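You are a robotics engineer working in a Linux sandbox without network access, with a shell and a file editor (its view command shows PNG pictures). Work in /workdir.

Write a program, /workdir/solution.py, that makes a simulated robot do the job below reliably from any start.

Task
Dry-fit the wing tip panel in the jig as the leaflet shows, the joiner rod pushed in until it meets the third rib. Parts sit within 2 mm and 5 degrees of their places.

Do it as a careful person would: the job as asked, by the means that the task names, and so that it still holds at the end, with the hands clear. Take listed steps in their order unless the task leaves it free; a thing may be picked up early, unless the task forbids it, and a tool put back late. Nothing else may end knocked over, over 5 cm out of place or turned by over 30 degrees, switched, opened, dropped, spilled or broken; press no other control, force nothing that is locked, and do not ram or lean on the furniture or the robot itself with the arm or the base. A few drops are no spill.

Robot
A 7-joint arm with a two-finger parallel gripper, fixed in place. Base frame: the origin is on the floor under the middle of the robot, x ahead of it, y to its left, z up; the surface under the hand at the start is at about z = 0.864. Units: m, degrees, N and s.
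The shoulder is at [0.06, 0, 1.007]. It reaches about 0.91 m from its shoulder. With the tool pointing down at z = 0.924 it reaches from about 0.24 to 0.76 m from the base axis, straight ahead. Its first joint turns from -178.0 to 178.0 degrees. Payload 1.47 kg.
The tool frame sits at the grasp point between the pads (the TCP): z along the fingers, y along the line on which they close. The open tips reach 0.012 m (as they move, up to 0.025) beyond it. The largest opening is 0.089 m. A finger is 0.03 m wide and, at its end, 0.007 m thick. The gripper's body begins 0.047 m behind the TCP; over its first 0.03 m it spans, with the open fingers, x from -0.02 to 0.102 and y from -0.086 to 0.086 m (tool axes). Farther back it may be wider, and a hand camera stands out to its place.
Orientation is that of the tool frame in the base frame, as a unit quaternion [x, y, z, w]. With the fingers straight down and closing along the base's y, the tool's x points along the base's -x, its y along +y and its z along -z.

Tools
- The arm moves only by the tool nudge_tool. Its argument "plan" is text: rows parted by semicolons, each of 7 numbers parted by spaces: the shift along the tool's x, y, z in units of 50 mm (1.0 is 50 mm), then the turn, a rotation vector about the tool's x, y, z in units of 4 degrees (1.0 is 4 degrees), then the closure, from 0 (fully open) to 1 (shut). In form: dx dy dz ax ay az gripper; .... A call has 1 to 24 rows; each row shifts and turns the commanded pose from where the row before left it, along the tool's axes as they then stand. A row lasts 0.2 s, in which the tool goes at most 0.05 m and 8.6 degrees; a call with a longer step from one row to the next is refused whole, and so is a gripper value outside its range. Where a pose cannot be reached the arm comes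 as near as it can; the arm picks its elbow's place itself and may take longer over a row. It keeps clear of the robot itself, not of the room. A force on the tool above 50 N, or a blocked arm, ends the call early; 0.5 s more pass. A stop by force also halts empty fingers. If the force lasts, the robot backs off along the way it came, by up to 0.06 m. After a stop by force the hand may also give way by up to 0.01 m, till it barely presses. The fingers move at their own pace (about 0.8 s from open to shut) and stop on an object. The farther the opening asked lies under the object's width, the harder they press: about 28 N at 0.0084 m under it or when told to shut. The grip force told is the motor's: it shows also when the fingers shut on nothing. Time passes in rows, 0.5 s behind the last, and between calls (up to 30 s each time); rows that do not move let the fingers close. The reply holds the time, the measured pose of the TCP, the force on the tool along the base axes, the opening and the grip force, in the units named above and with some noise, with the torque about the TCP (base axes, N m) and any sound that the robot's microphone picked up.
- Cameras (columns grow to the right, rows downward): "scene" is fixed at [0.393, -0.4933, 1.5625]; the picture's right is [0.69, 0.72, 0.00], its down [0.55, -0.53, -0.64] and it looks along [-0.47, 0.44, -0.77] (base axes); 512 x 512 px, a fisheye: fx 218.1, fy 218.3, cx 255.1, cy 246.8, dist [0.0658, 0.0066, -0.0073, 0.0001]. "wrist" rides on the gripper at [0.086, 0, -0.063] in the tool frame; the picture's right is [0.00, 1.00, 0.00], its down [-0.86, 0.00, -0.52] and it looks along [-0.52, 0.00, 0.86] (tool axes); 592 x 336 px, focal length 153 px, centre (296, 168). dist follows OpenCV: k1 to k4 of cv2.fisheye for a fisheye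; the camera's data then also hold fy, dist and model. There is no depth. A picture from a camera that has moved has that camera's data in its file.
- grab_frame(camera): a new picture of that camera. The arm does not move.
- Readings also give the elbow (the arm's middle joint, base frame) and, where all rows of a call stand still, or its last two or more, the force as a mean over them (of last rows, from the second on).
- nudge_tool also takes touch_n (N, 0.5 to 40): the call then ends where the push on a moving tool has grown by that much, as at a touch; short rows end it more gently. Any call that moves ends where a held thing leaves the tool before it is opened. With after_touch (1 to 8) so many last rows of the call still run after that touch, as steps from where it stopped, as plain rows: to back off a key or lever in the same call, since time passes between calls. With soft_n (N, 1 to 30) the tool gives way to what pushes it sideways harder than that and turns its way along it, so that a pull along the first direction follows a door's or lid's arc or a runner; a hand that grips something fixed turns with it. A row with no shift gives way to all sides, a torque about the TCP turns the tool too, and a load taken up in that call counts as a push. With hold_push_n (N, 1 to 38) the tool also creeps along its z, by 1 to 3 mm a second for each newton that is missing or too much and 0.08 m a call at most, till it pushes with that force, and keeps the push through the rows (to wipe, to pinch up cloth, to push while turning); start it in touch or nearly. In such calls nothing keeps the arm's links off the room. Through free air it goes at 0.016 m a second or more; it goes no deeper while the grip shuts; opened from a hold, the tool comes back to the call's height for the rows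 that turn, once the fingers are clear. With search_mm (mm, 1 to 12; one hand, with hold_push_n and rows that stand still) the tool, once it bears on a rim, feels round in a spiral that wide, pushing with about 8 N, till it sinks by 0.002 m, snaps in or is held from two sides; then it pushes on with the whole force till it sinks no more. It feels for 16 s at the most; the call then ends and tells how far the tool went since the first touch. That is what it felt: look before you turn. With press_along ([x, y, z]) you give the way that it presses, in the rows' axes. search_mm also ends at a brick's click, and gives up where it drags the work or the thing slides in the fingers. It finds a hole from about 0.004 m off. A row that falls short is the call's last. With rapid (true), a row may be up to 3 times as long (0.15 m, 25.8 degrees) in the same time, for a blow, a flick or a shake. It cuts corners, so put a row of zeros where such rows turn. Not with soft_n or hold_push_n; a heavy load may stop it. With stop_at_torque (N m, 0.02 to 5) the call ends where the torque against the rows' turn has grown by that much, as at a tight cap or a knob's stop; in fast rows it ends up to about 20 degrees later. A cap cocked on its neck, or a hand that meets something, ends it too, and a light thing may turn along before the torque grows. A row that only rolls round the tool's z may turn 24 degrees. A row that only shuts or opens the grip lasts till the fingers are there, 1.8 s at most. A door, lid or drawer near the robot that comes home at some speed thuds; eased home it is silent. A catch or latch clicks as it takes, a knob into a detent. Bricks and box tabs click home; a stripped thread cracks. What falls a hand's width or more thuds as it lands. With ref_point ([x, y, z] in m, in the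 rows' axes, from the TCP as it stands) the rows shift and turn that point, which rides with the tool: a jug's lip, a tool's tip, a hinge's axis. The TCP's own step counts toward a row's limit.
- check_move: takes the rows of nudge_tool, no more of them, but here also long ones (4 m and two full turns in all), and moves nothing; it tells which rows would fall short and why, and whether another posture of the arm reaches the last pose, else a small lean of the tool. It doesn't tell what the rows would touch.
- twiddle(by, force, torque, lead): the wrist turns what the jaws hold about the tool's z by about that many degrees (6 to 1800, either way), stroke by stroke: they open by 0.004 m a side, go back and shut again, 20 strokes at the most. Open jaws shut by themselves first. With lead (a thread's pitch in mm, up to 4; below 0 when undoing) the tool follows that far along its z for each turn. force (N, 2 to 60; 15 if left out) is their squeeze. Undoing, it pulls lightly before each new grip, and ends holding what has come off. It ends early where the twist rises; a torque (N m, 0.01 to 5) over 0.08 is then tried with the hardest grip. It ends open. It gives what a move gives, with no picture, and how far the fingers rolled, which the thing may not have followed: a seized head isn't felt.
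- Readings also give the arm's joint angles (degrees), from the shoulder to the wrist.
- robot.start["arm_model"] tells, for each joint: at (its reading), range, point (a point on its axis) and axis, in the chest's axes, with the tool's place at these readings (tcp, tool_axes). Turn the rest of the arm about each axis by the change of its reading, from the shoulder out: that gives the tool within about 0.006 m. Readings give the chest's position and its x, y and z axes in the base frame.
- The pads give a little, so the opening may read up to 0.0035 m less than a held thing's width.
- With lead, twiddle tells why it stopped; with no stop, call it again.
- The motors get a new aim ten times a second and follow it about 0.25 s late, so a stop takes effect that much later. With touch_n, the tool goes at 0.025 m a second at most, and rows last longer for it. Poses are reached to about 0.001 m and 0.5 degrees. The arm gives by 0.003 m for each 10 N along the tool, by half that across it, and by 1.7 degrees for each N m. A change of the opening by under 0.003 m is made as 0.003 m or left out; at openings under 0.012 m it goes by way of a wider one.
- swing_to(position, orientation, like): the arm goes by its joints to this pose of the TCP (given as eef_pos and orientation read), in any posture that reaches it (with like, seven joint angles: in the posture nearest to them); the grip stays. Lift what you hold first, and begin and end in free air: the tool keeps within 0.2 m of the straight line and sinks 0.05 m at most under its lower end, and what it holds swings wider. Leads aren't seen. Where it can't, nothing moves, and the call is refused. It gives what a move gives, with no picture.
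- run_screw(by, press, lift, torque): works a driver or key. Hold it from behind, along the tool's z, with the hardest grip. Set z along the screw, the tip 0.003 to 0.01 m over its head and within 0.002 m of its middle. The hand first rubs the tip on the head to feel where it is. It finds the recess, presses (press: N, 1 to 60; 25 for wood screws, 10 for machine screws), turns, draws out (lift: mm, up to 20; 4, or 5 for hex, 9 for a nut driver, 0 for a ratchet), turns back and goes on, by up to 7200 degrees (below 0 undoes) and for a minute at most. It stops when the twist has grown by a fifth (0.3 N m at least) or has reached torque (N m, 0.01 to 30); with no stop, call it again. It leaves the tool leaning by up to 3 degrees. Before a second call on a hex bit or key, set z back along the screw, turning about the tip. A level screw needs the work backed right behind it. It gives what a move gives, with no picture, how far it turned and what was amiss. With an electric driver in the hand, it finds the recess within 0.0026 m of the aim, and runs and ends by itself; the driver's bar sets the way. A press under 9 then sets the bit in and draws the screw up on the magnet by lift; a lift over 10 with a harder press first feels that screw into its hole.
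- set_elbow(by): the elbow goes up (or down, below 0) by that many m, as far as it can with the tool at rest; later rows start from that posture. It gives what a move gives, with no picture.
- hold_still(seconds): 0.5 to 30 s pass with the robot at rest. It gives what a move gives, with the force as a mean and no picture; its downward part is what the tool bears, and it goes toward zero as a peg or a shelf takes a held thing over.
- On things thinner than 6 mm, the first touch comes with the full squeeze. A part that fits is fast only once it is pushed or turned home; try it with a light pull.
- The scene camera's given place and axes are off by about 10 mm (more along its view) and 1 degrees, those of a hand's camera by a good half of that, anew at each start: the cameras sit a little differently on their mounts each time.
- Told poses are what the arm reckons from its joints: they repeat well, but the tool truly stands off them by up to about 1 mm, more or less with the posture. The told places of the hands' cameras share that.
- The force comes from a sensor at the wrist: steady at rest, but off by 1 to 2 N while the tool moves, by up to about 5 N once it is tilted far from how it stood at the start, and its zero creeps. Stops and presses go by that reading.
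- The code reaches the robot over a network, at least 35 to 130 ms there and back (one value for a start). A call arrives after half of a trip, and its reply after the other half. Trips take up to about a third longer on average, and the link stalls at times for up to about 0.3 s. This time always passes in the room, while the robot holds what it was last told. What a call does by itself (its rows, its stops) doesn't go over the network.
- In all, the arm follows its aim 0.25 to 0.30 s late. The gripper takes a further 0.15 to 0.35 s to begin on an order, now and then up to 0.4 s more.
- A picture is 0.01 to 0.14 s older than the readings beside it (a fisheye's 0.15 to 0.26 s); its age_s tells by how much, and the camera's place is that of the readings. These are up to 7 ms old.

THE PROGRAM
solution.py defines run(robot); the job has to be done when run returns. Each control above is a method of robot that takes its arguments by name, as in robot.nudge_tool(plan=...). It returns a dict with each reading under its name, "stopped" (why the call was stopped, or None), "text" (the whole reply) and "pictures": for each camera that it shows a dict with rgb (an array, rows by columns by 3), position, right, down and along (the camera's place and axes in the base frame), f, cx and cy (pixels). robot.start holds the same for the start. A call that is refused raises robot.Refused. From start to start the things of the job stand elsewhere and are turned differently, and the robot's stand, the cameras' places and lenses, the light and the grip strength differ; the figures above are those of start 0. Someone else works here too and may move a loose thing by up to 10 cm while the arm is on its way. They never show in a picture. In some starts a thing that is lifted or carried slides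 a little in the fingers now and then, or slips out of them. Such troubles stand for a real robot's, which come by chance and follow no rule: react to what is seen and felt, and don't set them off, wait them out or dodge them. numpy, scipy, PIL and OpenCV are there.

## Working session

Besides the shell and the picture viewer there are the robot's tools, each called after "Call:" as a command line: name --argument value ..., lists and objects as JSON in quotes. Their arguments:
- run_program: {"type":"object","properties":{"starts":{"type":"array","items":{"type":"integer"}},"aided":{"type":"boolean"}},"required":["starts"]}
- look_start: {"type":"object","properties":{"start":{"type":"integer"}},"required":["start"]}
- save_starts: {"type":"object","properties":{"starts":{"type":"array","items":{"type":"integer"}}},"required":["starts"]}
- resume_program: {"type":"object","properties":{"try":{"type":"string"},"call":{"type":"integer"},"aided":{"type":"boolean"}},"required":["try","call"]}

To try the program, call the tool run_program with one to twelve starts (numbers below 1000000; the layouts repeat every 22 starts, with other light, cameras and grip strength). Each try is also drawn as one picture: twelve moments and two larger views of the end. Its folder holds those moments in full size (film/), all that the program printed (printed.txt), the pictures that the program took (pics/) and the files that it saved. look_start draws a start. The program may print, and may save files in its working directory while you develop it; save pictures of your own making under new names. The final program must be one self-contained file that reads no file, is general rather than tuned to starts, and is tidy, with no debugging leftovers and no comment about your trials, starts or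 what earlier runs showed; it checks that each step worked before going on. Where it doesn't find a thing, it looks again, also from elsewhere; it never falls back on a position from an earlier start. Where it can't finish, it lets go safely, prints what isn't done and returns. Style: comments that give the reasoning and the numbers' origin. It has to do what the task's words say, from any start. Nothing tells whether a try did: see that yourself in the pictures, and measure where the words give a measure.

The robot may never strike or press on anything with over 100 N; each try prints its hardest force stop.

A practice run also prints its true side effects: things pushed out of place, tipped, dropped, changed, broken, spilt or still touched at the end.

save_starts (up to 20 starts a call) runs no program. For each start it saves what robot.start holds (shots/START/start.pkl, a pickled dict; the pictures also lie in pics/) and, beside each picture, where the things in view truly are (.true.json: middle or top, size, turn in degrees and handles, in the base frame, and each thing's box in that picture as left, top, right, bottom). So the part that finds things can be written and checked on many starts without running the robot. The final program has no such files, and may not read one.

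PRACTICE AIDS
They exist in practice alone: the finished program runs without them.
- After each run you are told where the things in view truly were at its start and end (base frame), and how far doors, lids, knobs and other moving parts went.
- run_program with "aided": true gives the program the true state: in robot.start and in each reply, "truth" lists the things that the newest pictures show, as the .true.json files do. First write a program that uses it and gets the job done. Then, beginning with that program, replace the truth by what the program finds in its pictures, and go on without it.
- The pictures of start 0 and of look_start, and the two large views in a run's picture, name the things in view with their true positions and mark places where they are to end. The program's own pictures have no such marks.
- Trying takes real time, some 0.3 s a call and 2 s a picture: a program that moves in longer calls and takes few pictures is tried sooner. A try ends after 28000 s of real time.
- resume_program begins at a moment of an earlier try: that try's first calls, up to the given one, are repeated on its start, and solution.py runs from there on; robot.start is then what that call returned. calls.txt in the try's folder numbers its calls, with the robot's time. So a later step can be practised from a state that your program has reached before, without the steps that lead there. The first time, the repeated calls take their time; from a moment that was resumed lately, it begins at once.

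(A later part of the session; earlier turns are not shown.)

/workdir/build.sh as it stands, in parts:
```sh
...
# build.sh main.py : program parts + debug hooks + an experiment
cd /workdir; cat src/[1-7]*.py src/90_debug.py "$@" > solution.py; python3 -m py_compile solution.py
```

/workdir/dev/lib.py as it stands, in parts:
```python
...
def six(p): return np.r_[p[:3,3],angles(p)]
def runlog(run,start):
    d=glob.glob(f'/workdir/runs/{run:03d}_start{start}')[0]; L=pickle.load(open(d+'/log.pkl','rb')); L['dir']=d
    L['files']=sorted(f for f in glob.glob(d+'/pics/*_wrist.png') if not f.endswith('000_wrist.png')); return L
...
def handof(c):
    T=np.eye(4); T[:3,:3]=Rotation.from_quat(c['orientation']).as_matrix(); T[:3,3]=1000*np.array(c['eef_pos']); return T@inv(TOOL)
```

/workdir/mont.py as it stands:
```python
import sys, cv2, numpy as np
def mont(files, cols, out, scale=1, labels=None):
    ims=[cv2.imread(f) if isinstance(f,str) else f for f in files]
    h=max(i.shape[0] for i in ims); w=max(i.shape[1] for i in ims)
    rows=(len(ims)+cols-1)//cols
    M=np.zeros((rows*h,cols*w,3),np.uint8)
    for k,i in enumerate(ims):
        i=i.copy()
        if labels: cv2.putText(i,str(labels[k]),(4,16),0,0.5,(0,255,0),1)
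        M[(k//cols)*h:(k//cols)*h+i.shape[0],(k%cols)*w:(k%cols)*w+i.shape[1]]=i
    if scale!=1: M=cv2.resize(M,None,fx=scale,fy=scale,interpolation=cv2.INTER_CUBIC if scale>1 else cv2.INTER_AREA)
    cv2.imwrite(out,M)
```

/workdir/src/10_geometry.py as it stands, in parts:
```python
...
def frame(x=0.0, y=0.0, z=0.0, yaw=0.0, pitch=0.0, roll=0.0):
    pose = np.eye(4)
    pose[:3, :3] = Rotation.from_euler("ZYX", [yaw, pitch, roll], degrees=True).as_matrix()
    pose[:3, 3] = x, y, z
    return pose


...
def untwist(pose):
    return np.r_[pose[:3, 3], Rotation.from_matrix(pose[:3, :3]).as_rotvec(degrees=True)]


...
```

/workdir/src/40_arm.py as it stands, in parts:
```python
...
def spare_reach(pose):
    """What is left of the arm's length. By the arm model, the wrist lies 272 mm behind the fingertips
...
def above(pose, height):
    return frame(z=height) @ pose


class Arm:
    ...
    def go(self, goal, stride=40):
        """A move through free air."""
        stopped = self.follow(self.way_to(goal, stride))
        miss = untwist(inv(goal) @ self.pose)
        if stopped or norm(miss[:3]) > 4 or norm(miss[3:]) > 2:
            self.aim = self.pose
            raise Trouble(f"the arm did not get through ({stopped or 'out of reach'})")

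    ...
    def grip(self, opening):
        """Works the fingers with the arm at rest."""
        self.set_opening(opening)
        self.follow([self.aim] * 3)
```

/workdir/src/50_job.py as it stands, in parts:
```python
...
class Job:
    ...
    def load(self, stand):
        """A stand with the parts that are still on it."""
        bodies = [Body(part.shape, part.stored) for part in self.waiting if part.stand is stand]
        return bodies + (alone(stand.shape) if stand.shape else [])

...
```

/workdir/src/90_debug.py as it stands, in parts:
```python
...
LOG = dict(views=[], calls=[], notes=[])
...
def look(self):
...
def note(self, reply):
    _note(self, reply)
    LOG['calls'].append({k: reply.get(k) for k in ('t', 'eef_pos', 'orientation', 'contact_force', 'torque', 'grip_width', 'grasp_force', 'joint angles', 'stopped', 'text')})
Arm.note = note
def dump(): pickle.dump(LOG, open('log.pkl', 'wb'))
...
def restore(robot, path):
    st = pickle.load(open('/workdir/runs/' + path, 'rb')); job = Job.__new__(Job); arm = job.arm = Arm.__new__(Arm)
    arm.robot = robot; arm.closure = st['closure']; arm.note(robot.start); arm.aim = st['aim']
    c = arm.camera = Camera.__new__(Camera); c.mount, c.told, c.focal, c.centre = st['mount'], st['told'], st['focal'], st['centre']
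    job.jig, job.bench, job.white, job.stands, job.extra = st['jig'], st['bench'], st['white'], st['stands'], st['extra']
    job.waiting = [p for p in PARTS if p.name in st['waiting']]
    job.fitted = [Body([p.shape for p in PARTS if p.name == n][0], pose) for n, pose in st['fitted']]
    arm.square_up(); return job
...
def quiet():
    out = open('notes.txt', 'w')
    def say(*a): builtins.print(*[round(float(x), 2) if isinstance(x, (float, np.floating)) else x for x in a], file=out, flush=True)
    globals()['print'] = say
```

```bash
cd /workdir; for s in 1 2 3 6 9; do echo "=== $s"; tail -n 32 runs/022_start$s/notes.txt | cut -c1-170; done; ls runs/022_start1
```

```text
=== 1
    down True [ 0.26  0.37  7.58 -0.05 -0.3   0.21] [-0.07 -0.07  0.  ] [ 0.07 -0.01  0.  ]
      sweep (0, 2, 0, 0, 0, 0) True [-0.15  0.85  0.5 ]
    down True [-0.27 -0.86  6.21  0.3  -0.06  0.12] [ 0.   -0.28  0.  ] [ 0.04 -0.01 -0.01]
      sweep (0, 0, 0, 0, 0, 1.5) False [ 1.06 -0.21 -0.3 ]
    down True [ 0.12 -0.31  5.39  0.13  0.15 -0.07] [ 0.36 -0.35 -0.4 ] [ 0.05 -0.04  0.  ]
      sweep (0, 2, 0, 0, 0, 0) True [-0.01  0.85  0.  ]
    down True [-0.09 -0.81  1.49  0.13  0.15 -0.07] [0.14 0.14 0.3 ] [-0.03 -0.03  0.  ]
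      sweep (0, 0, 0, 0, 0, 1.5) False [-0.16  3.39  2.2 ]
    down False [-0.02 -0.83  0.97 -0.17  0.03 -0.13] [0.41 2.55 4.4 ] [-0.12 -0.06  0.  ]
Traceback (most recent call last):
  File "solution.py", line 1024, in run
    f(); LOG['jig'] = job.jig; keep(job, name)
    ~^^
  File "solution.py", line 1015, in <lambda>
    S += [(f'rib{k + 1}', lambda p=HELD_RIBS[slot], x=x: job.fit_rib(p, x)) for k, (slot, x) in enumerate(zip((1, 4, 0, 2, 3, 5), STATIONS))]
                                                         ~~~~~~~~~~~^^^^^^
  File "solution.py", line 887, in fit_rib
    self.release(part, place)
    ~~~~~~~~~~~~^^^^^^^^^^^^^
  File "solution.py", line 825, in release
    self.withdraw()
    ~~~~~~~~~~~~~^^
  File "solution.py", line 831, in withdraw
    arm.rise(self.bench + CLEAR)
    ~~~~~~~~^^^^^^^^^^^^^^^^^^^^
  File "solution.py", line 599, in rise
    self.go(leaning(above(self.aim, z - self.aim[2, 3])), stride)
    ~~~~~~~^^^^^^^^^^^^^^^^^^^^^^^^^^^^^^^^^^^^^^^^^^^^^^^^^^^^^^
  File "solution.py", line 583, in go
    raise Trouble(f"the arm did not get through ({stopped or 'out of reach'})")
<run_path>.Trouble: the arm did not get through (out of reach)

=== 2
      sweep (0, 2, 0, 0, 0, 0) False [ 0.56 -0.57 -0.5 ]
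    down True [-2.26  0.1  15.54  0.27 -0.1   0.2 ] [ 0.28 -0.29  0.5 ] [0.03 0.04 0.  ]
      sweep (0, 2, 0, 0, 0, 0) False [ 1.69 -0.58  2.9 ]
    down True [-2.33 -0.39 15.64  0.27 -0.1   0.2 ] [ 0.63 -0.22  1.4 ] [ 0.04  0.06 -0.01]
      sweep (0, 2, 0, 0, 0, 0) False [ 1.62 -0.79  3.1 ]
    down True [-2.37 -0.33 15.6   0.16 -0.05  0.2 ] [ 0.64 -0.08  1.1 ] [-0.02  0.05 -0.01]
      sweep (0, 2, 0, 0, 0, 0) False [ 1.76 -0.51  3.1 ]
    down True [-2.4  -0.18 15.54  0.27 -0.1   0.2 ] [ 0.7  -0.29  1.3 ] [ 0.01  0.06 -0.01]
      sweep (0, 2, 0, 0, 0, 0) False [ 2.05 -0.65  3.1 ]
    down True [-2.33 -0.11 15.54  0.27 -0.1   0.2 ] [ 0.92 -0.22  1.5 ] [ 0.02  0.09 -0.01]
      sweep (0, 2, 0, 0, 0, 0) False [ 0.49 -0.64  2.9 ]
    down True [-2.33  0.03 15.54  0.27 -0.1   0.2 ] [ 0.56 -0.57  1.5 ] [ 0.05  0.03 -0.01]
      sweep (0, 2, 0, 0, 0, 0) False [ 0.85 -0.43  3.  ]
    down True [-2.4  -0.04 15.54  0.27 -0.1   0.2 ] [ 0.56 -0.43  1.5 ] [0.04 0.03 0.  ]
      sweep (0, 2, 0, 0, 0, 0) False [ 0.85 -0.29  2.9 ]
    down True [-2.33 -0.11 15.54  0.27 -0.1   0.2 ] [ 0.92 -0.22  1.5 ] [ 0.    0.07 -0.02]
      sweep (0, 2, 0, 0, 0, 0) False [ 1.97 -0.72  2.9 ]
    down True [-2.4  -0.18 15.54  0.27 -0.1   0.2 ] [ 0.85 -0.29  1.4 ] [ 0.02  0.05 -0.02]
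      sweep (0, 2, 0, 0, 0, 0) False [ 1.9  -0.65  3.  ]
Traceback (most recent call last):
  File "solution.py", line 1024, in run
    f(); LOG['jig'] = job.jig; keep(job, name)
    ~^^
  File "solution.py", line 914, in fit_block
    self.seat(goal, held, [(14, frame(), [(0, 2, 0, 0, 0, 0)]),
    ~~~~~~~~~^^^^^^^^^^^^^^^^^^^^^^^^^^^^^^^^^^^^^^^^^^^^^^^^^^
  File "solution.py", line 819, in seat
    raise Trouble("it does not go down")
<run_path>.Trouble: it does not go down

=== 3
    down True [-0.34 -0.06  7.05 -0.07 -0.14  0.82] [0.22 0.21 1.5 ] [-0.06  0.05  0.01]
      sweep (0, 2, 0, 0, 0, 0) True [ 0.28 -0.15  2.2 ]
    down True [-0.34 -0.06  7.05 -0.07 -0.14  0.82] [0.   0.14 1.1 ] [-0.04  0.    0.01]
      sweep (0, 0, 0, 0, 0, 1.5) False [-0.07 -0.07  2.6 ]
    down True [-0.22 -0.03  7.06  0.13  0.04  0.73] [0.21 0.07 0.9 ] [-0.03  0.03  0.  ]
      sweep (0, 2, 0, 0, 0, 0) True [ 0.21 -0.22  2.5 ]
    down True [-0.28 -0.09  6.94 -0.13  0.02  0.73] [ 0.28 -0.29  1.2 ] [-0.01  0.04  0.01]
      sweep (0, 0, 0, 0, 0, 1.5) False [ 0.07 -0.07  2.3 ]
    down True [-0.2   0.06  7.07  0.17  0.14  0.74] [-0.07  0.07  1.2 ] [-0.04  0.01  0.  ]
      sweep (0, 2, 0, 0, 0, 0) True [ 0.14 -0.43  2.7 ]
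    down True [-0.29 -0.2   6.94 -0.19  0.17  0.74] [ 0.14 -0.28  1.2 ] [-0.03  0.04  0.01]
      sweep (0, 0, 0, 0, 0, 1.5) False [-1.06  0.37  2.4 ]
    down True [-0.88 -0.24  6.23 -0.29 -0.04  0.68] [-0.71  0.01  1.  ] [-0.04  0.03 -0.02]
      sweep (0, 2, 0, 0, 0, 0) True [-1.   -0.41  1.  ]
    down True [-0.85  0.09  6.34 -0.19  0.18  0.59] [-0.5  -0.49  1.2 ] [-0.06  0.03 -0.01]
      sweep (0, 0, 0, 0, 0, 1.5) False [-2.56 -0.95  2.7 ]
Traceback (most recent call last):
  File "solution.py", line 1024, in run
    f(); LOG['jig'] = job.jig; keep(job, name)
    ~^^
  File "solution.py", line 1015, in <lambda>
    S += [(f'rib{k + 1}', lambda p=HELD_RIBS[slot], x=x: job.fit_rib(p, x)) for k, (slot, x) in enumerate(zip((1, 4, 0, 2, 3, 5), STATIONS))]
                                                         ~~~~~~~~~~~^^^^^^
  File "solution.py", line 885, in fit_rib
    self.seat(goal, held, [(13, frame(), [(2.5, 0, 0, 0, 0, 0)]),
    ~~~~~~~~~^^^^^^^^^^^^^^^^^^^^^^^^^^^^^^^^^^^^^^^^^^^^^^^^^^^^
  File "solution.py", line 819, in seat
    raise Trouble("it does not go down")
<run_path>.Trouble: it does not go down

=== 6
      sweep (2.5, 0, 0, 0, 0, 0) False [-0.57 -0.07  2.93]
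    down True [-0.08  0.46  1.21  0.08 -0.02  0.08] [-0.42 -0.08  1.62] [ 0.01  0.04 -0.01]
      sweep (2.5, 0, 0, 0, 0, 0) True [-0.35  0.12  2.71]
    down True [-0.15  0.39  1.22  0.08 -0.02  0.08] [ 0.21 -0.32  1.45] [-0.   -0.06 -0.01]
      sweep (2.5, 0, 0, 0, 0, 0) False [-0.85 -0.22  2.85]
    down True [ 0.07  0.46  1.21  0.08 -0.02  0.08] [-0.43 -0.24  1.54] [ 0.01 -0.04 -0.03]
      sweep (2.5, 0, 0, 0, 0, 0) True [-0.78  0.29  2.89]
    down True [-0.13  0.35  1.18 -0.02 -0.07  0.08] [ 0.07 -0.41  1.86] [-0.   -0.09 -0.02]
      sweep (2.5, 0, 0, 0, 0, 0) True [-0.21 -0.29  2.86]
    down True [-0.21  0.55  1.2   0.08 -0.03 -0.03] [-0.28 -0.09  1.62] [ 0.01 -0.1   0.  ]
      sweep (2.5, 0, 0, 0, 0, 0) False [-0.42  0.06  2.81]
    down True [-0.07  0.4   1.12  0.08 -0.03 -0.03] [-0.35 -0.13  1.83] [ 0.04 -0.07 -0.02]
      sweep (2.5, 0, 0, 0, 0, 0) False [-0.92  0.83  2.72]
    down True [-0.14 -0.23  1.01 -0.09 -0.21  0.14] [-0.07 -0.13  1.83] [ 0.01 -0.09  0.01]
      sweep (2.5, 0, 0, 0, 0, 0) False [-0.78  0.45  3.07]
    down True [ 0.06  0.5   1.07  0.02 -0.17  0.09] [-0.21  0.02  1.91] [-0.04 -0.09  0.01]
      sweep (2.5, 0, 0, 0, 0, 0) False [0.07 0.3  2.99]
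    down True [-0.01  0.4   0.88  0.02 -0.17  0.09] [-0.78 -0.    1.71] [ 0.01 -0.08  0.01]
      sweep (2.5, 0, 0, 0, 0, 0) False [-0.42  0.7   2.23]
    down True [-0.37  0.01  0.92  0.01 -0.17  0.13] [-0.14 -0.06  1.82] [ 0.04 -0.06  0.02]
      sweep (2.5, 0, 0, 0, 0, 0) False [-0.85 -0.04  3.13]
Traceback (most recent call last):
  File "solution.py", line 1024, in run
    f(); LOG['jig'] = job.jig; keep(job, name)
    ~^^
  File "solution.py", line 866, in fit_edge
    self.seat(goal, held, [(0, frame(), [(2.5, 0, 0, 0, 0, 0)])], 0.7)
    ~~~~~~~~~^^^^^^^^^^^^^^^^^^^^^^^^^^^^^^^^^^^^^^^^^^^^^^^^^^^^^^^^^
  File "solution.py", line 819, in seat
    raise Trouble("it does not go down")
<run_path>.Trouble: it does not go down

=== 9
    down True [-0.41 -0.57  4.45 -0.09  0.04 -0.01] [-0.5   0.07  0.5 ] [ 0.08 -0.04  0.  ]
      sweep (0, 2, 0, 0, 0, 0) True [-0.64  1.06  0.9 ]
    down True [ 0.05 -0.7   4.26  0.06  0.11  0.  ] [-0.35  0.64  0.8 ] [ 0.01 -0.01  0.  ]
      sweep (0, 0, 0, 0, 0, 1.5) False [-0.28  0.71  2.9 ]
    down True [-0.51 -0.7   4.26  0.06  0.11  0.  ] [-0.43  1.27  1.2 ] [ 0.01 -0.05  0.  ]
      sweep (0, 2, 0, 0, 0, 0) False [ 0.   -0.14  2.7 ]
    down True [-0.17 -0.72  4.26  0.02  0.01 -0.11] [-0.5   0.78  1.3 ] [ 0.03 -0.01  0.01]
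      sweep (0, 0, 0, 0, 0, 1.5) False [0.  0.  2.7]
    down True [-0.45 -0.72  4.26  0.01  0.01 -0.16] [-0.35  0.64  1.1 ] [0.04 0.01 0.01]
      sweep (0, 2, 0, 0, 0, 0) True [-0.43  0.56  1.3 ]
    down True [-0.17 -0.72  4.16  0.01  0.01 -0.16] [-0.28  0.57  0.8 ] [ 0.03 -0.01  0.  ]
      sweep (0, 0, 0, 0, 0, 1.5) False [-0.21 -0.21  2.6 ]
    down True [-0.64 -0.64  4.17  0.17  0.05  0.15] [-0.14  0.71  0.7 ] [ 0.06 -0.03  0.  ]
      sweep (0, 2, 0, 0, 0, 0) True [-0.14  0.42  2.3 ]
    down True [-0.3  -0.68  4.17  0.11  0.19  0.26] [-0.28  0.71  0.9 ] [0.06 0.   0.  ]
      sweep (0, 0, 0, 0, 0, 1.5) False [0.14 0.28 2.5 ]
Traceback (most recent call last):
  File "solution.py", line 1024, in run
    f(); LOG['jig'] = job.jig; keep(job, name)
    ~^^
  File "solution.py", line 1015, in <lambda>
    S += [(f'rib{k + 1}', lambda p=HELD_RIBS[slot], x=x: job.fit_rib(p, x)) for k, (slot, x) in enumerate(zip((1, 4, 0, 2, 3, 5), STATIONS))]
                                                         ~~~~~~~~~~~^^^^^^
  File "solution.py", line 885, in fit_rib
    self.seat(goal, held, [(13, frame(), [(2.5, 0, 0, 0, 0, 0)]),
    ~~~~~~~~~^^^^^^^^^^^^^^^^^^^^^^^^^^^^^^^^^^^^^^^^^^^^^^^^^^^^
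  File "solution.py", line 819, in seat
    raise Trouble("it does not go down")
<run_path>.Trouble: it does not go down

calls.txt
film
film.png
log.pkl
notes.txt
pics
printed.txt
solution.py
state_edge.pkl
state_spar.pkl
state_survey.pkl
```

```bash
cd /workdir; cat > /tmp/a.py <<'E'
exec(open('/workdir/dev/lib.py').read())
L=runlog(22,1)
J=L['jig']; print(six(J))
for c in L['calls'][-6:]:
    h=handof(c); print(c['t'],six(inv(J)@h),spare_reach(h),c['joint angles'],c['stopped']); 
print(L['calls'][-1]['text'])
E
python3 /tmp/a.py; cat runs/022_start1/printed.txt; tail -5 runs/022_start1/calls.txt | cut -c1-400
```

```text
[409.96 523.51 880.4  -45.16   0.     0.  ]
154.9 [-125.63  -11.04    7.18   89.74  -10.      0.49] 95.48875106459502 [67.2, 31.2, 1.5, 86.0, -5.4, 53.6, 26.6] None
157.1 [-125.64  -11.1     6.86   89.71   -9.7     0.37] 94.0040833677806 [67.2, 31.4, 1.6, 85.6, -5.4, 54.1, 26.7] None
158.0 [-125.64  -11.1     6.76   89.71   -9.7     0.37] 94.02865957607446 [67.2, 31.4, 1.6, 85.5, -5.4, 54.1, 26.7] None
160.5 [-125.73  -11.07    6.85   89.71   -9.59    0.41] 93.56284042292623 [67.2, 31.5, 1.6, 85.4, -5.4, 54.3, 26.7] None
161.7 [-126.23  -11.85   28.35   89.71   -9.59    0.41] 88.37838195925406 [67.1, 30.4, 1.8, 83.6, -5.3, 57.2, 26.5] None
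163.4 [-126.08  -11.85   53.85   89.71   -9.59    0.41] 80.713999582204 [67.0, 29.4, 2.0, 80.8, -5.3, 60.9, 26.3] None
t: 163.4
eef_pos: [0.3098, 0.6015, 0.9589]
orientation: [0.922, 0.378, 0.076, -0.035]
contact_force: [0.0, -0.3, -0.1]
torque: [0.04, -0.01, 0.0]
grip_width: 0.0127
grasp_force: 0.1
joint angles: [67.0, 29.4, 2.0, 80.8, -5.3, 60.9, 26.3]
elbow: [0.132, 0.175, 1.236]
joints allow a turn about the tool's z of: [160.0, -220.0]
chest position: [-0.0001, -0.0001, 1.0069]
chest axes: [[1.0, 0.0, 0.0], [0.0, 1.0, 0.0], [0.0, 0.0, 1.0]]
Trouble('the arm did not get through (out of reach)')
97 157.1 s nudge_tool
98 158.0 s nudge_tool
99 160.5 s nudge_tool
100 161.7 s nudge_tool
101 163.4 s nudge_tool
```

```bash
cd /workdir; grep -A24 "KEEP rib1" runs/022_start9/notes.txt | cut -c1-150; echo; grep -A22 "KEEP rib5" runs/022_start3/notes.txt | cut -c1-150; echo;  grep -A9 "KEEP spar" runs/022_start6/notes.txt | cut -c1-150; echo; grep -A45 "KEEP rib5" runs/022_start2/notes.txt | cut -c1-150
```

```text
KEEP rib5 t 309.9
rib 6 of the holder stand [-0.69 -0.54 -2.23 -0.06  0.04 -0.15] 0.77
   part [-0.07 -0.23  0.06  0.03  0.36 -0.1 ] 0.92 [0.06 0.28 0.27 0.26 0.16 0.06]
   grip 3.1 [0.2 0.  0. ] [ 0.12 -0.02 -0.41 -0.12 -0.16  0.  ] on part [ -0.   0.   6.  90. -10.   0.]
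   lifted 3.1 [-0.1  0.  -0.4]
   in hand [ 0.15  0.38  0.06  0.69 -0.07  0.03] 0.93 3.1
   jig [-0.21 -1.1  -0.66  0.26 -0.16  0.1 ] 0.85
   slot [ 1.13  0.37 -0.43] 0.92 notch [ 0.6   0.4  -0.05] 0.83
    down True [ 0.06 -0.03  7.03 -0.28  0.03 -0.04] [0.21 0.07 0.8 ] [-0.05  0.04  0.01]
      sweep (0, 2, 0, 0, 0, 0) True [ 0.28 -0.15  2.8 ]
    down True [ 0.06 -0.03  7.03 -0.28  0.03 -0.04] [0.14 0.14 1.3 ] [-0.06  0.02  0.01]
      sweep (0, 0, 0, 0, 0, 1.5) True [ 0.41 -1.    3.  ]
    down True [-0.37  0.01  7.16  0.07  0.19  0.74] [ 0.07 -0.21  1.1 ] [-0.01  0.    0.  ]
      sweep (0, 2, 0, 0, 0, 0) True [0.21 0.07 0.9 ]
    down True [-0.44 -0.01  7.04 -0.24  0.08  0.58] [-0.07  0.07  0.9 ] [-0.04  0.    0.  ]
      sweep (0, 0, 0, 0, 0, 1.5) False [-0.14  0.    2.7 ]
    down True [-0.34 -0.06  7.05 -0.07 -0.14  0.82] [0.22 0.21 1.5 ] [-0.06  0.05  0.01]
      sweep (0, 2, 0, 0, 0, 0) True [ 0.28 -0.15  2.2 ]
    down True [-0.34 -0.06  7.05 -0.07 -0.14  0.82] [0.   0.14 1.1 ] [-0.04  0.    0.01]
      sweep (0, 0, 0, 0, 0, 1.5) False [-0.07 -0.07  2.6 ]
    down True [-0.22 -0.03  7.06  0.13  0.04  0.73] [0.21 0.07 0.9 ] [-0.03  0.03  0.  ]
      sweep (0, 2, 0, 0, 0, 0) True [ 0.21 -0.22  2.5 ]
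    down True [-0.28 -0.09  6.94 -0.13  0.02  0.73] [ 0.28 -0.29  1.2 ] [-0.01  0.04  0.01]

KEEP spar t 56.1
trailing edge stand [ 0.38 -0.14  0.08  0.11 -0.12  0.15] 0.85
   part [-0.01  0.06 -0.09  0.02 -0.01  0.21] 0.98 [0.06 0.03 0.13 0.25 0.09 0.03]
   grip 26.0 [0.3 0.3 0.3] [ 0.23  0.23  0.1  -0.14 -0.04 -0.11] on part [ 50.    0.   -1.2 180.    0.    0. ]
   lifted 26.0 [ 0.2 -0.5  0.4]
   in hand [ 0.83  0.04  0.79 -0.14  0.61  0.17] 0.86 26.0
   jig [-0.13 -0.43 -0.34  0.13 -0.1   0.03] 0.89
    down True [-0.17  0.73  1.51  0.1   0.23 -0.04] [0.28 0.3  1.27] [ 0.01  0.16 -0.05]
      sweep (2.5, 0, 0, 0, 0, 0) False [-0.99  0.45  2.46]
    down True [-0.01 -0.22  1.19  0.08 -0.02  0.12] [-0.42  0.04  1.51] [0.02 0.01 0.02]

KEEP rib5 t 258.8
rib 6 of the holder stand [-0.   -0.47 -1.39 -0.    0.21  0.03] 0.85
   part [ 0.03 -0.51  0.12 -0.08 -0.09 -0.1 ] 0.93 [0.09 0.35 0.28 0.27 0.19 0.07]
   grip 3.2 [ 0.2  0.  -0.1] [-0.1   0.31 -0.08 -0.01  0.09  0.16] on part [  0.   0.   6.  90. -10.   0.]
   lifted 3.2 [ 0.2  0.  -0.4]
   in hand [ 0.82 -0.1   0.35  0.22 -0.05  0.41] 0.99 3.2
   jig [ 0.41 -1.16 -0.22  0.12 -0.08 -0.04] 0.77
   slot [ 1.3  -0.39 -0.16] 0.94 notch [ 0.34  0.64 -0.36] 0.92
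    down True [ 0.43  0.25  7.45 -0.04  0.12  0.14] [0.5  0.34 0.4 ] [0.   0.06 0.01]
      sweep (0, 2, 0, 0, 0, 0) True [0.36 0.63 1.9 ]
    down True [ 0.42  0.01  7.45 -0.08  0.01  0.13] [0.5  0.34 0.9 ] [-0.02  0.05  0.  ]
      sweep (0, 0, 0, 0, 0, 1.5) False [0.43 0.28 2.6 ]
    down True [ 0.28  0.06  7.34 -0.13 -0.06 -0.24] [0.58 0.84 0.6 ] [-0.01  0.06  0.  ]
      sweep (0, 2, 0, 0, 0, 0) True [0.58 0.7  1.8 ]
    down True [-0.44 -0.03  6.54 -0.19  0.09 -0.23] [-1.32  1.23 -1.1 ] [ 0.04  0.11 -0.03]
      sweep (0, 0, 0, 0, 0, 1.5) False [-1.62  0.52  1.8 ]
    down True [-0.7   0.17  5.95 -0.08  0.03 -0.13] [-2.25  0.61 -0.2 ] [ 0.04  0.11 -0.05]
      sweep (0, 2, 0, 0, 0, 0) True [-0.83  1.   -0.6 ]
    down False [-0.48  0.04 -0.53  0.22  0.16 -0.22] [-1.97  0.74  0.7 ] [-0.04  0.11 -0.04]
KEEP rib6 t 300.7
tip block stand [ 2.92  0.26 -0.83 -1.22  0.    0.25] 0.82
   part [-0.01 -0.04  0.07  0.    0.    0.39] 0.85 [0.1  0.14 0.24 0.23 0.19 0.1 ]
   grip 19.4 [ 0.4 -0.1 -0.1] [ 0.14  0.53  0.08  0.17  0.02 -0.28] on part [ -0.   -10.    14.    89.96  -4.93   0.82]
   lifted 19.4 [ 0.5 -0.1 -0.7]
    staged [-0.66  0.21 -0.98  0.09  0.12  0.35]
tip block stand [-0.4  -1.88 -2.52  0.66  0.01  0.38] 0.83
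   part [-0.01  0.02  0.03  0.03  0.01  0.54] 0.85 [0.09 0.07 0.24 0.22 0.19 0.09]
   grip 19.4 [ 0.1 -0.5  0.2] [-0.59 -0.11 -0.11 -0.09  0.03  0.11] on part [ -0.  -22.   20.5  90.    0.    0. ]
   lifted 19.4 [ 0.2 -0.6 -0.4]
   in hand [-0.83  0.09  0.38  0.14 -2.32  0.23] 0.59 19.4
   jig [ 0.27 -1.16 -0.4   0.14  0.   -0.03] 0.85
    rib [-3.33 -0.03 20.54  0.27 -0.1   0.05]
    down True [-2.71  0.06 19.88  0.12 -0.16  0.2 ] [ 1.06 -0.08 -0.4 ] [ 0.03 -0.   -0.01]
      sweep (0, 2, 0, 0, 0, 0) False [ 0.49 -0.22 -0.4 ]
    down True [-2.9  -0.25 18.74  0.27 -0.1   0.2 ] [ 0.49 -0.22 -0.2 ] [ 0.03  0.07 -0.01]
      sweep (0, 2, 0, 0, 0, 0) False [ 0.91 -0.93  2.8 ]
    down True [-2.58 -0.4  17.8   0.16 -0.05  0.2 ] [ 0.77 -0.36 -0.3 ] [ 0.06  0.11 -0.02]
      sweep (0, 2, 0, 0, 0, 0) False [ 0.56 -0.57 -0.5 ]
    down True [-2.26  0.1  15.54  0.27 -0.1   0.2 ] [ 0.28 -0.29  0.5 ] [0.03 0.04 0.  ]
      sweep (0, 2, 0, 0, 0, 0) False [ 1.69 -0.58  2.9 ]
    down True [-2.33 -0.39 15.64  0.27 -0.1   0.2 ] [ 0.63 -0.22  1.4 ] [ 0.04  0.06 -0.01]
      sweep (0, 2, 0, 0, 0, 0) False [ 1.62 -0.79  3.1 ]
    down True [-2.37 -0.33 15.6   0.16 -0.05  0.2 ] [ 0.64 -0.08  1.1 ] [-0.02  0.05 -0.01]
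      sweep (0, 2, 0, 0, 0, 0) False [ 1.76 -0.51  3.1 ]
    down True [-2.4  -0.18 15.54  0.27 -0.1   0.2 ] [ 0.7  -0.29  1.3 ] [ 0.01  0.06 -0.01]
      sweep (0, 2, 0, 0, 0, 0) False [ 2.05 -0.65  3.1 ]
```

```bash
cd /workdir; cat > /tmp/a.py <<'E'
exec(open('/workdir/dev/lib.py').read())
L=runlog(22,5)
J=L['jig']; print(six(J))
for t in L['views'][-1]['truth']: print(t)
E
python3 /tmp/a.py; tail -2 runs/022_start3/calls.txt; cat runs/022_start9/notes.txt | head -40 | cut -c1-140
```

```text
[304.49 489.07 881.6  -44.87   0.     0.  ]
{'name': 'slotted main spar', 'centre': [0.279, 0.463, 0.889], 'size': [0.295, 0.003, 0.018], 'yaw': -45.0, 'tilt': 0, 'foot_top_z': [0.88, 0.898]}
{'name': 'notched trailing edge', 'centre': [0.355, 0.539, 0.884], 'size': [0.295, 0.026, 0.008], 'yaw': -45.0, 'tilt': 0, 'foot_top_z': [0.88, 0.888]}
{'name': 'bored root rib', 'centre': [0.244, 0.534, 0.893], 'size': [0.003, 0.15, 0.027], 'yaw': -45.0, 'tilt': 0, 'foot_top_z': [0.88, 0.907]}
{'name': 'bored root rib', 'centre': [0.209, 0.569, 0.893], 'size': [0.003, 0.15, 0.027], 'yaw': -45.0, 'tilt': 0, 'foot_top_z': [0.88, 0.907]}
{'name': 'outer rib', 'centre': [0.28, 0.498, 0.893], 'size': [0.003, 0.15, 0.027], 'yaw': -45.0, 'tilt': 0, 'foot_top_z': [0.88, 0.907]}
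{'name': 'outer rib', 'centre': [0.315, 0.463, 0.893], 'size': [0.003, 0.15, 0.027], 'yaw': -45.0, 'tilt': 0, 'foot_top_z': [0.88, 0.907]}
{'name': 'outer rib', 'centre': [0.35, 0.428, 0.893], 'size': [0.003, 0.15, 0.027], 'yaw': -45.0, 'tilt': 0, 'foot_top_z': [0.88, 0.907]}
{'name': 'outer rib', 'centre': [0.385, 0.392, 0.893], 'size': [0.003, 0.15, 0.027], 'yaw': -45.0, 'tilt': 0, 'foot_top_z': [0.88, 0.907]}
{'name': 'slotted tip block', 'centre': [0.391, 0.382, 0.893], 'size': [0.02, 0.143, 0.027], 'yaw': -45.0, 'tilt': 0, 'foot_top_z': [0.88, 0.907]}
{'name': 'leading edge dowel', 'centre': [0.245, 0.442, 0.893], 'size': [0.273, 0.006, 0.006], 'yaw': -45.0, 'tilt': 13, 'foot_top_z': [0.89, 0.897]}
{'name': 'square top spar', 'centre': [0.272, 0.47, 0.904], 'size': [0.273, 0.006, 0.006], 'yaw': -45.0, 'tilt': 0, 'foot_top_z': [0.901, 0.907]}
{'name': 'carbon joiner rod', 'centre': [0.232, 0.545, 0.892], 'size': [0.13, 0.01, 0.01], 'yaw': 135.0, 'tilt': 13, 'foot_top_z': [0.886, 0.898]}
{'name': 'stick rest', 'centre': [0.151, 0.381, 0.873], 'size': [0.16, 0.104, 0.018], 'yaw': -39.0, 'tilt': 0, 'foot_top_z': [0.864, 0.882]}
{'name': 'wing panel leaflet', 'centre': [0.511, 0.611, 1.179], 'size': [0.42, 0.136, 0.29], 'yaw': -45.0, 'tilt': 0, 'foot_top_z': [1.034, 1.324]}
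{'name': 'waxed paper carton', 'centre': [0.58, 0.467, 0.889], 'size': [0.31, 0.05, 0.05], 'yaw': -51.0, 'tilt': 0, 'foot_top_z': [0.864, 0.914]}
{'name': 'rib holder', 'centre': [0.429, 0.166, 0.872], 'size': [0.18, 0.125, 0.016], 'yaw': -65.0, 'tilt': 0, 'foot_top_z': [0.864, 0.88]}
260 367.9 s nudge_tool
261 370.1 s nudge_tool
KEEP survey t 30.4
main spar stand [-0.01  0.29  0.07  0.02  0.07  0.41] 0.83
   part [-0.7   0.02 -0.17 -0.02 -0.01  0.07] 0.94 [0.12 0.1  0.2  0.29 0.12 0.02]
   grip 2.7 [0.3 0.1 0.1] [0.08 0.17 0.22 0.15 0.15 0.31] on part [-50.    0.    9.5 180.    0.    0. ]
   lifted 2.7 [-0.2  0.1  0.1]
   in hand [-0.37  0.29 -0.26  0.15 -0.04  0.06] 0.86 2.7
   jig [ 0.23 -0.01  0.17 -0.13 -0.17  0.01] 0.93
    post [-1.04  0.25 13.09 -0.21  0.04 -0.31]
    down True [-0.05 -0.33  1.39 -0.21  0.04 -0.16] [ 0.14 -0.42  0.4 ] [ 0.04 -0.04 -0.01]
      sweep (2, 0, 0, 0, 0, 0) False [-0.64 -0.07  2.8 ]
    down True [ 0.3  -0.68  1.29 -0.21  0.04 -0.16] [-0.99  0.14  1.2 ] [ 0.04 -0.09  0.04]
      sweep (0, 2, 0, 0, 0, 0) False [0.28 0.56 2.7 ]
    down True [ 0.06 -0.69  1.25 -0.11  0.08 -0.16] [0.07 0.49 1.1 ] [ 0.06 -0.04  0.02]
      sweep (2, 0, 0, 0, 0, 0) False [-0.5  -0.35  3.2 ]
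    down True [-0.5  -0.5   1.15 -0.15  0.19 -0.16] [ 0.49 -0.36  1.3 ] [-0.01  0.06  0.02]
KEEP spar t 74.7
trailing edge stand [ 0.15 -0.6  -0.44  0.12 -0.27 -0.33] 0.85
   part [-0.14  0.11  0.26 -0.04  0.07  0.49] 0.99 [0.07 0.03 0.16 0.24 0.09 0.03]
   grip 26.0 [0.3 0.  0.4] [ 0.06  0.14 -0.2   0.05  0.   -0.26] on part [ 50.    0.   -1.2 180.    0.    0. ]
   lifted 26.0 [-0.1  0.   0. ]
   in hand [ 0.03  0.14  0.54 -0.57  0.11  0.06] 0.94 26.0
   jig [ 0.37 -0.4  -0.39 -0.11 -0.14 -0.  ] 0.83
    down True [ 0.01 -0.73  0.07 -0.15  0.    0.02] [0.   0.48 0.44] [-0.03 -0.03  0.01]
    guides [ 0.15 -1.88  0.01 -0.15  0.    0.02] [-0.14  0.83 -0.2 ] [ 0.02 -0.04  0.06]
   press (-100, 75, 3.7)
    down False [-0.4  -0.14 -1.42 -0.31 -0.01 -0.11] [-0.21  0.07  0.7 ] [-0.   -0.04  0.01]
   press (100, 75, 3.7)
    down True [-0.16 -0.57 -1.02 -0.21  0.03 -0.11] [-0.07 -0.78  1.  ] [ 0.01 -0.02 -0.01]
KEEP edge t 123.7
rib 2 of the holder stand [-0.26 -0.11  0.11  0.03 -0.03  0.16] 0.89
   part [-0.08 -0.01  0.23 -0.02  0.07 -0.16] 0.75 [0.05 0.26 0.26 0.27 0.15 0.04]
   grip 2.7 [-0.1  0.2  0. ] [-0.39  0.31  0.26 -0.02 -0.25  0.03] on part [  0.   0.   6.  90. -10.   0.]
   lifted 2.7 [ 0.  -0.2 -0.1]
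   in hand [ 0.18  0.55  0.34  0.14 -0.28 -0.22] 0.94 2.7
   jig [-0.08  0.19  0.33 -0.07 -0.22  0.04] 0.85
   slot [-0.3  -0.02 -0.02] 0.91 notch [ 0.24  0.02 -0.16] 0.87
    down True [ 0.01  0.14 12.15 -0.09  0.03  0.1 ] [ 0.14 -0.14 -0.2 ] [0.03 0.01 0.01]
      sweep (0, 2, 0, 0, 0, 0) False [-0.21  0.07 -0.2 ]
    down True [-0.63  0.21 10.55 -0.09  0.03  0.1 ] [-0.14 -0.28  0.1 ] [ 0.05 -0.02  0.01]
      sweep (0, 0, 0, 0, 0, 1.5) False [0.14 0.   0.1 ]
```

```bash
cd /workdir; cat runs/022_start9/notes.txt | sed -n 40,54p | cut -c1-140; cat > /tmp/a.py <<'E'
exec(open('/workdir/dev/lib.py').read())
L=runlog(22,9)
J=L['jig']; print(six(J))
for k,v in enumerate(L['views']):
    print(k,v['t'],[(t['name'][:14],t['centre'],t['yaw'],t['tilt']) for t in v['truth'] if 'main' in t['name'] or 'bored' in t['name']])
E
python3 /tmp/a.py
```

```text
      sweep (0, 0, 0, 0, 0, 1.5) False [0.14 0.   0.1 ]
    down True [-0.09 -0.14  5.16  0.06  0.1   0.11] [ 0.   -0.14  0.  ] [0.04 0.01 0.01]
      sweep (0, 2, 0, 0, 0, 0) False [-0.    0.85  0.  ]
    down True [-0.27 -0.43  4.45 -0.09  0.03  0.1 ] [0.14 0.   0.2 ] [0.01 0.02 0.01]
      sweep (0, 0, 0, 0, 0, 1.5) False [-0.07  0.35  2.4 ]
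    down True [-0.41 -0.57  4.45 -0.09  0.04 -0.01] [-0.5   0.07  0.5 ] [ 0.08 -0.04  0.  ]
      sweep (0, 2, 0, 0, 0, 0) True [-0.64  1.06  0.9 ]
    down True [ 0.05 -0.7   4.26  0.06  0.11  0.  ] [-0.35  0.64  0.8 ] [ 0.01 -0.01  0.  ]
      sweep (0, 0, 0, 0, 0, 1.5) False [-0.28  0.71  2.9 ]
    down True [-0.51 -0.7   4.26  0.06  0.11  0.  ] [-0.43  1.27  1.2 ] [ 0.01 -0.05  0.  ]
      sweep (0, 2, 0, 0, 0, 0) False [ 0.   -0.14  2.7 ]
    down True [-0.17 -0.72  4.26  0.02  0.01 -0.11] [-0.5   0.78  1.3 ] [ 0.03 -0.01  0.01]
      sweep (0, 0, 0, 0, 0, 1.5) False [0.  0.  2.7]
    down True [-0.45 -0.72  4.26  0.01  0.01 -0.16] [-0.35  0.64  1.1 ] [0.04 0.01 0.01]
      sweep (0, 2, 0, 0, 0, 0) True [-0.43  0.56  1.3 ]
[409.66 523.24 877.7  -44.82   0.     0.  ]
0 None [('slotted main s', [0.289, 0.392, 0.884], -52.0, 0), ('bored root rib', [0.582, 0.19, 0.886], -27.0, 0), ('bored root rib', [0.507, 0.228, 0.886], -27.0, 0)]
1 None [('slotted main s', [0.289, 0.392, 0.884], -52.0, 0), ('bored root rib', [0.582, 0.19, 0.886], -27.0, 0), ('bored root rib', [0.507, 0.228, 0.886], -27.0, 0)]
2 None [('slotted main s', [0.289, 0.392, 0.884], -52.0, 0), ('bored root rib', [0.582, 0.19, 0.886], -27.0, 0), ('bored root rib', [0.507, 0.228, 0.886], -27.0, 0)]
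3 None [('slotted main s', [0.289, 0.392, 0.884], -52.0, 0), ('bored root rib', [0.582, 0.19, 0.886], -27.0, 0), ('bored root rib', [0.507, 0.228, 0.886], -27.0, 0)]
4 None [('slotted main s', [0.289, 0.392, 0.884], -52.0, 0), ('bored root rib', [0.582, 0.19, 0.886], -27.0, 0), ('bored root rib', [0.507, 0.228, 0.886], -27.0, 0)]
5 None [('slotted main s', [0.289, 0.392, 0.884], -52.0, 0), ('bored root rib', [0.582, 0.19, 0.886], -27.0, 0), ('bored root rib', [0.507, 0.228, 0.886], -27.0, 0)]
6 None [('slotted main s', [0.289, 0.392, 0.884], -52.0, 0), ('bored root rib', [0.582, 0.19, 0.886], -27.0, 0), ('bored root rib', [0.507, 0.228, 0.886], -27.0, 0)]
7 None [('slotted main s', [0.386, 0.498, 0.918], -45.0, 0), ('bored root rib', [0.582, 0.19, 0.886], -27.0, 0), ('bored root rib', [0.507, 0.228, 0.886], -27.0, 0)]
8 None [('slotted main s', [0.385, 0.499, 0.889], -45.0, 0), ('bored root rib', [0.582, 0.19, 0.886], -27.0, 0), ('bored root rib', [0.507, 0.228, 0.886], -27.0, 0)]
9 None [('slotted main s', [0.385, 0.499, 0.889], -45.0, 0), ('bored root rib', [0.582, 0.19, 0.886], -27.0, 0), ('bored root rib', [0.507, 0.228, 0.886], -27.0, 0)]
10 None [('slotted main s', [0.385, 0.499, 0.889], -45.0, 0), ('bored root rib', [0.582, 0.19, 0.886], -27.0, 0), ('bored root rib', [0.507, 0.228, 0.886], -27.0, 0)]
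11 None [('slotted main s', [0.385, 0.499, 0.889], -45.0, 0), ('bored root rib', [0.582, 0.19, 0.886], -27.0, 0), ('bored root rib', [0.507, 0.228, 0.886], -27.0, 0)]
12 None [('slotted main s', [0.385, 0.499, 0.889], -45.0, 0), ('bored root rib', [0.582, 0.19, 0.886], -27.0, 0), ('bored root rib', [0.507, 0.228, 0.886], -27.0, 0)]
13 None [('slotted main s', [0.385, 0.499, 0.889], -45.0, 0), ('bored root rib', [0.581, 0.19, 0.886], -27.0, 0), ('bored root rib', [0.315, 0.604, 0.918], -45.0, 0)]
```

View /workdir/runs/022_start9/film.png

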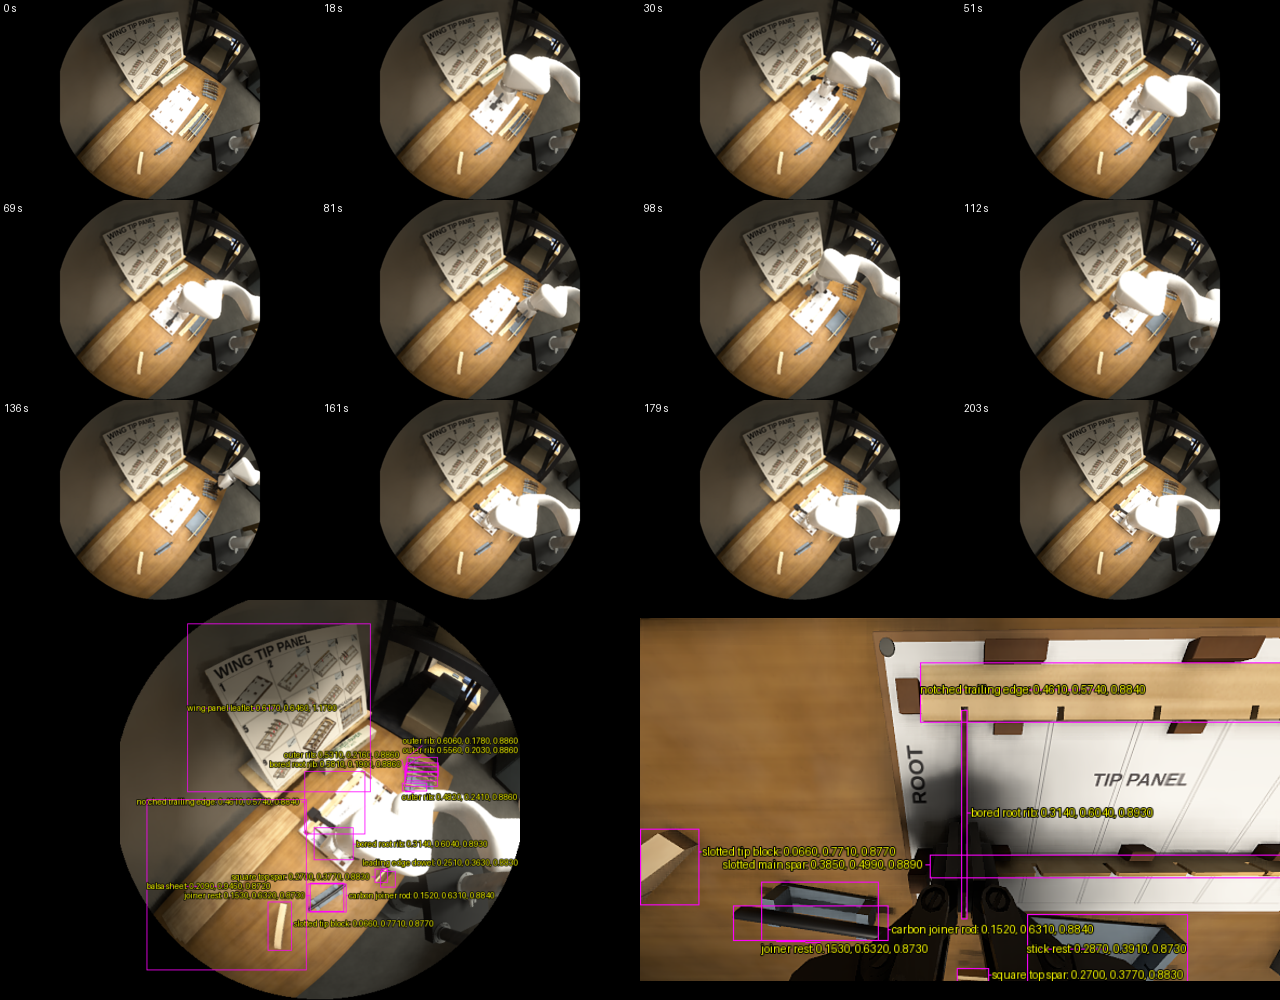

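```bash
cd /workdir; cat > /tmp/a.py <<'E'
exec(open('/workdir/dev/lib.py').read())
import os
for d in sorted(glob.glob('runs/02[12]_start*')):
    L=pickle.load(open(d+'/log.pkl','rb'))
    c=[c for c in L['calls'] if c['stopped']][0]; h=handof(c)
    print(d,six(L['jig'])[:4],round(h[2,3],2),c['contact_force'],c['grip_width'],c['stopped'][:60], untwist(inv(L['views'][-1]['told'])@L['views'][-1]['mount']))
print(c['text'])
E
python3 /tmp/a.py
```

```text
runs/021_start1 [409.97 523.47 880.3  -44.78] 879.5 [-0.3, -0.6, 0.6] 0.0 stopped in row 8: the force on the tool changed by as much a [ 2.53 -3.82 -0.38  0.06  0.23 -0.24]
runs/021_start2 [303.81 488.18 880.2  -45.  ] 879.4 [-0.3, -0.2, 0.5] 0.0 stopped in row 6: the force on the tool changed by as much a [ 0.31  1.99 -8.34 -0.39 -0.24 -0.04]
runs/021_start3 [268.03 524.01 881.1  -44.43] 880.3 [-0.3, -0.3, 0.6] 0.0 stopped in row 7: the force on the tool changed by as much a [ 4.49 -1.27 -3.76  0.49 -0.04  0.01]
runs/021_start4 [374.24 488.2  880.8  -44.83] 880.0 [0.2, 0.1, 0.6] 0.0 stopped in row 8: the force on the tool changed by as much a [-0.87  2.95  2.82 -0.89  0.02  0.29]
runs/021_start5 [304.47 489.02 881.3  -44.85] 880.5 [-0.3, -0.3, 1.0] 0.0 stopped in row 7: the force on the tool changed by as much a [-6.75  6.39 -1.54  0.09 -0.19  0.27]
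runs/021_start6 [269.21 594.14 880.6  -44.95] 879.8 [0.1, 0.3, 0.3] 0.0 stopped in row 4: the force on the tool changed by as much a [  2.86   3.88 -13.87   0.08   0.15  -0.47]
runs/021_start7 [268.95 522.99 879.5  -45.03] 878.7 [-0.3, -0.4, 0.7] 0.0 stopped in row 9: the force on the tool changed by as much a [-1.35 -1.4   6.03  0.35  0.28  0.07]
runs/021_start9 [409.68 523.29 877.7  -44.82] 876.9 [-0.2, -0.7, 0.7] 0.0 stopped in row 9: the force on the tool changed by as much a [-3.24  2.64  9.71  0.19 -0.25 -0.09]
runs/022_start1 [409.96 523.51 880.4  -45.16] 879.6 [-0.4, -0.1, 0.2] 0.0 stopped in row 8: the force on the tool changed by as much a [ 2.94 -3.65 -0.28  0.06  0.04  0.09]
runs/022_start2 [303.81 488.24 880.2  -44.51] 879.4 [-0.4, -0.3, 0.6] 0.0 stopped in row 6: the force on the tool changed by as much a [-0.21  1.81 -8.08 -0.38 -0.01 -0.46]
runs/022_start3 [268.07 523.7  881.2  -44.56] 880.4 [-0.2, -0.3, 0.9] 0.0 stopped in row 7: the force on the tool changed by as much a [ 4.79 -1.03 -3.89  0.51 -0.11  0.11]
runs/022_start5 [304.49 489.07 881.6  -44.87] 880.8 [-0.3, 0.0, 1.2] 0.0 stopped in row 7: the force on the tool changed by as much a [-6.77  6.72 -1.49  0.11 -0.2   0.29]
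runs/022_start6 [269.09 594.18 880.7  -44.89] 879.9 [-0.1, -0.2, 1.0] 0.0 stopped in row 5: the force on the tool changed by as much a [  2.72   3.81 -13.86   0.04   0.2   -0.56]
runs/022_start9 [409.66 523.24 877.7  -44.82] 876.9 [-0.1, -0.5, 1.0] 0.0 stopped in row 9: the force on the tool changed by as much a [-3.33  2.76  9.72  0.18 -0.23 -0.05]
t: 28.1
eef_pos: [0.4529, 0.4906, 0.9019]
orientation: [0.923, 0.386, 0.0, 0.0]
contact_force: [-0.1, -0.5, 1.0]
torque: [0.01, 0.03, 0.01]
grip_width: 0.0
grasp_force: 22.2
joint angles: [50.4, 34.4, 1.3, 80.0, -0.9, 65.7, 6.4]
elbow: [0.1919, 0.161, 1.2189]
joints allow a turn about the tool's z of: [180.0, -200.0]
chest position: [0.0, -0.0002, 1.0069]
chest axes: [[1.0, 0.0, 0.0], [0.0, 1.0, 0.0], [0.0, 0.0, 1.0]]
stopped in row 9: the force on the tool changed by as much as was asked; the commanded pose now lies on the row's line, as far along as the tool got
```

```bash
cd /workdir; cat build.sh; python3 - <<'E'
import re
p='src/90_debug.py'; s=open(p).read()
s=s.replace("'joint angles', 'stopped', 'text')})","'joint angles', 'stopped', 'text', 'truth')})")
open(p,'w').write(s)
E
cat > exp/e6.py <<'E'
def run(robot):
    quiet()
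    job = restore(robot, '022_start3/state_rib5.pkl'); arm = job.arm
    try:
        LOG['jig'] = job.jig
        arm.look(); arm.grip(13); arm.look()
        arm.aim = arm.pose; arm.go(above(arm.aim, 30), 8); arm.look()
        arm.go(job.jig @ frame(85, -10, 36, 90, -10)); arm.look()
        arm.go(job.jig @ frame(125, 60, 36, 180)); arm.look()
        arm.go(job.jig @ frame(185, 60, 30, 180)); arm.look()
    except Exception as e: print(traceback.format_exc()); builtins.print(repr(e))
    dump()
E
./build.sh exp/e6.py
```

```text
#!/bin/bash
# build.sh main.py : program parts + debug hooks + an experiment
cd /workdir; cat src/[1-7]*.py src/90_debug.py "$@" > solution.py; python3 -m py_compile solution.py
```

Call:
resume_program --try "022_start3" --call 240 --aided true

```text
start 3: the program ran to its end; ended at 354 s after 12 calls; force stops 0; side effects: none; picture: runs/023_start3/film.png
truly, at the start (base frame, m): slotted main spar middle [0.116, 0.417, 0.884], turned -47.0 degrees; notched trailing edge middle [0.14, 0.44, 0.886], turned -47.0 degrees; bored root rib middle [0.479, 0.205, 0.886], turned -27.0 degrees; bored root rib middle [0.404, 0.243, 0.886], turned -27.0 degrees; outer rib middle [0.379, 0.256, 0.886], turned -27.0 degrees; outer rib middle [0.429, 0.231, 0.886], turned -27.0 degrees; outer rib middle [0.454, 0.218, 0.886], turned -27.0 degrees; outer rib middle [0.504, 0.193, 0.886], turned -27.0 degrees; slotted tip block middle [0.039, 0.669, 0.877], turned -143.0 degrees; leading edge dowel middle [0.081, 0.384, 0.883], turned -47.0 degrees; square top spar middle [0.098, 0.4, 0.883], turned -47.0 degrees; carbon joiner rod middle [-0.094, 0.614, 0.884], turned -58.0 degrees; rib holder middle [0.44, 0.222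, 0.872], turned -27.0 degrees; wing panel leaflet middle [0.476, 0.646, 1.179], turned -45.0 degrees; waxed paper carton middle [0.544, 0.502, 0.889], turned -51.0 degrees; stick rest middle [0.114, 0.416, 0.873], turned -47.0 degrees
truly, at the end (base frame, m): slotted main spar middle [0.244, 0.498, 0.889], turned -45.0 degrees; notched trailing edge middle [0.32, 0.574, 0.884], turned -45.0 degrees; bored root rib middle [0.209, 0.569, 0.893], turned -45.0 degrees; bored root rib middle [0.173, 0.604, 0.893], turned -45.0 degrees; outer rib middle [0.244, 0.534, 0.893], turned -45.0 degrees; outer rib middle [0.28, 0.498, 0.893], turned -45.0 degrees; outer rib middle [0.315, 0.463, 0.893], turned -45.0 degrees; outer rib middle [0.351, 0.428, 0.893], turned -45.0 degrees; slotted tip block middle [0.039, 0.669, 0.877], turned -143.0 degrees; leading edge dowel middle [0.081, 0.384, 0.883], turned -47.0 degrees; square top spar middle [0.098, 0.4, 0.883], turned -47.0 degrees; carbon joiner rod middle [-0.094, 0.614, 0.884], turned -58.0 degrees; waxed paper carton middle [0.544, 0.502, 0.889], turned -51.0 degrees; rib holder middle [0.438, 0.223, 0.872], turned -26.0 degrees; wing panel leaflet middle [0.476, 0.646, 1.179], turned -45.0 degrees; stick rest middle [0.114, 0.415, 0.873], turned -47.0 degrees
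```

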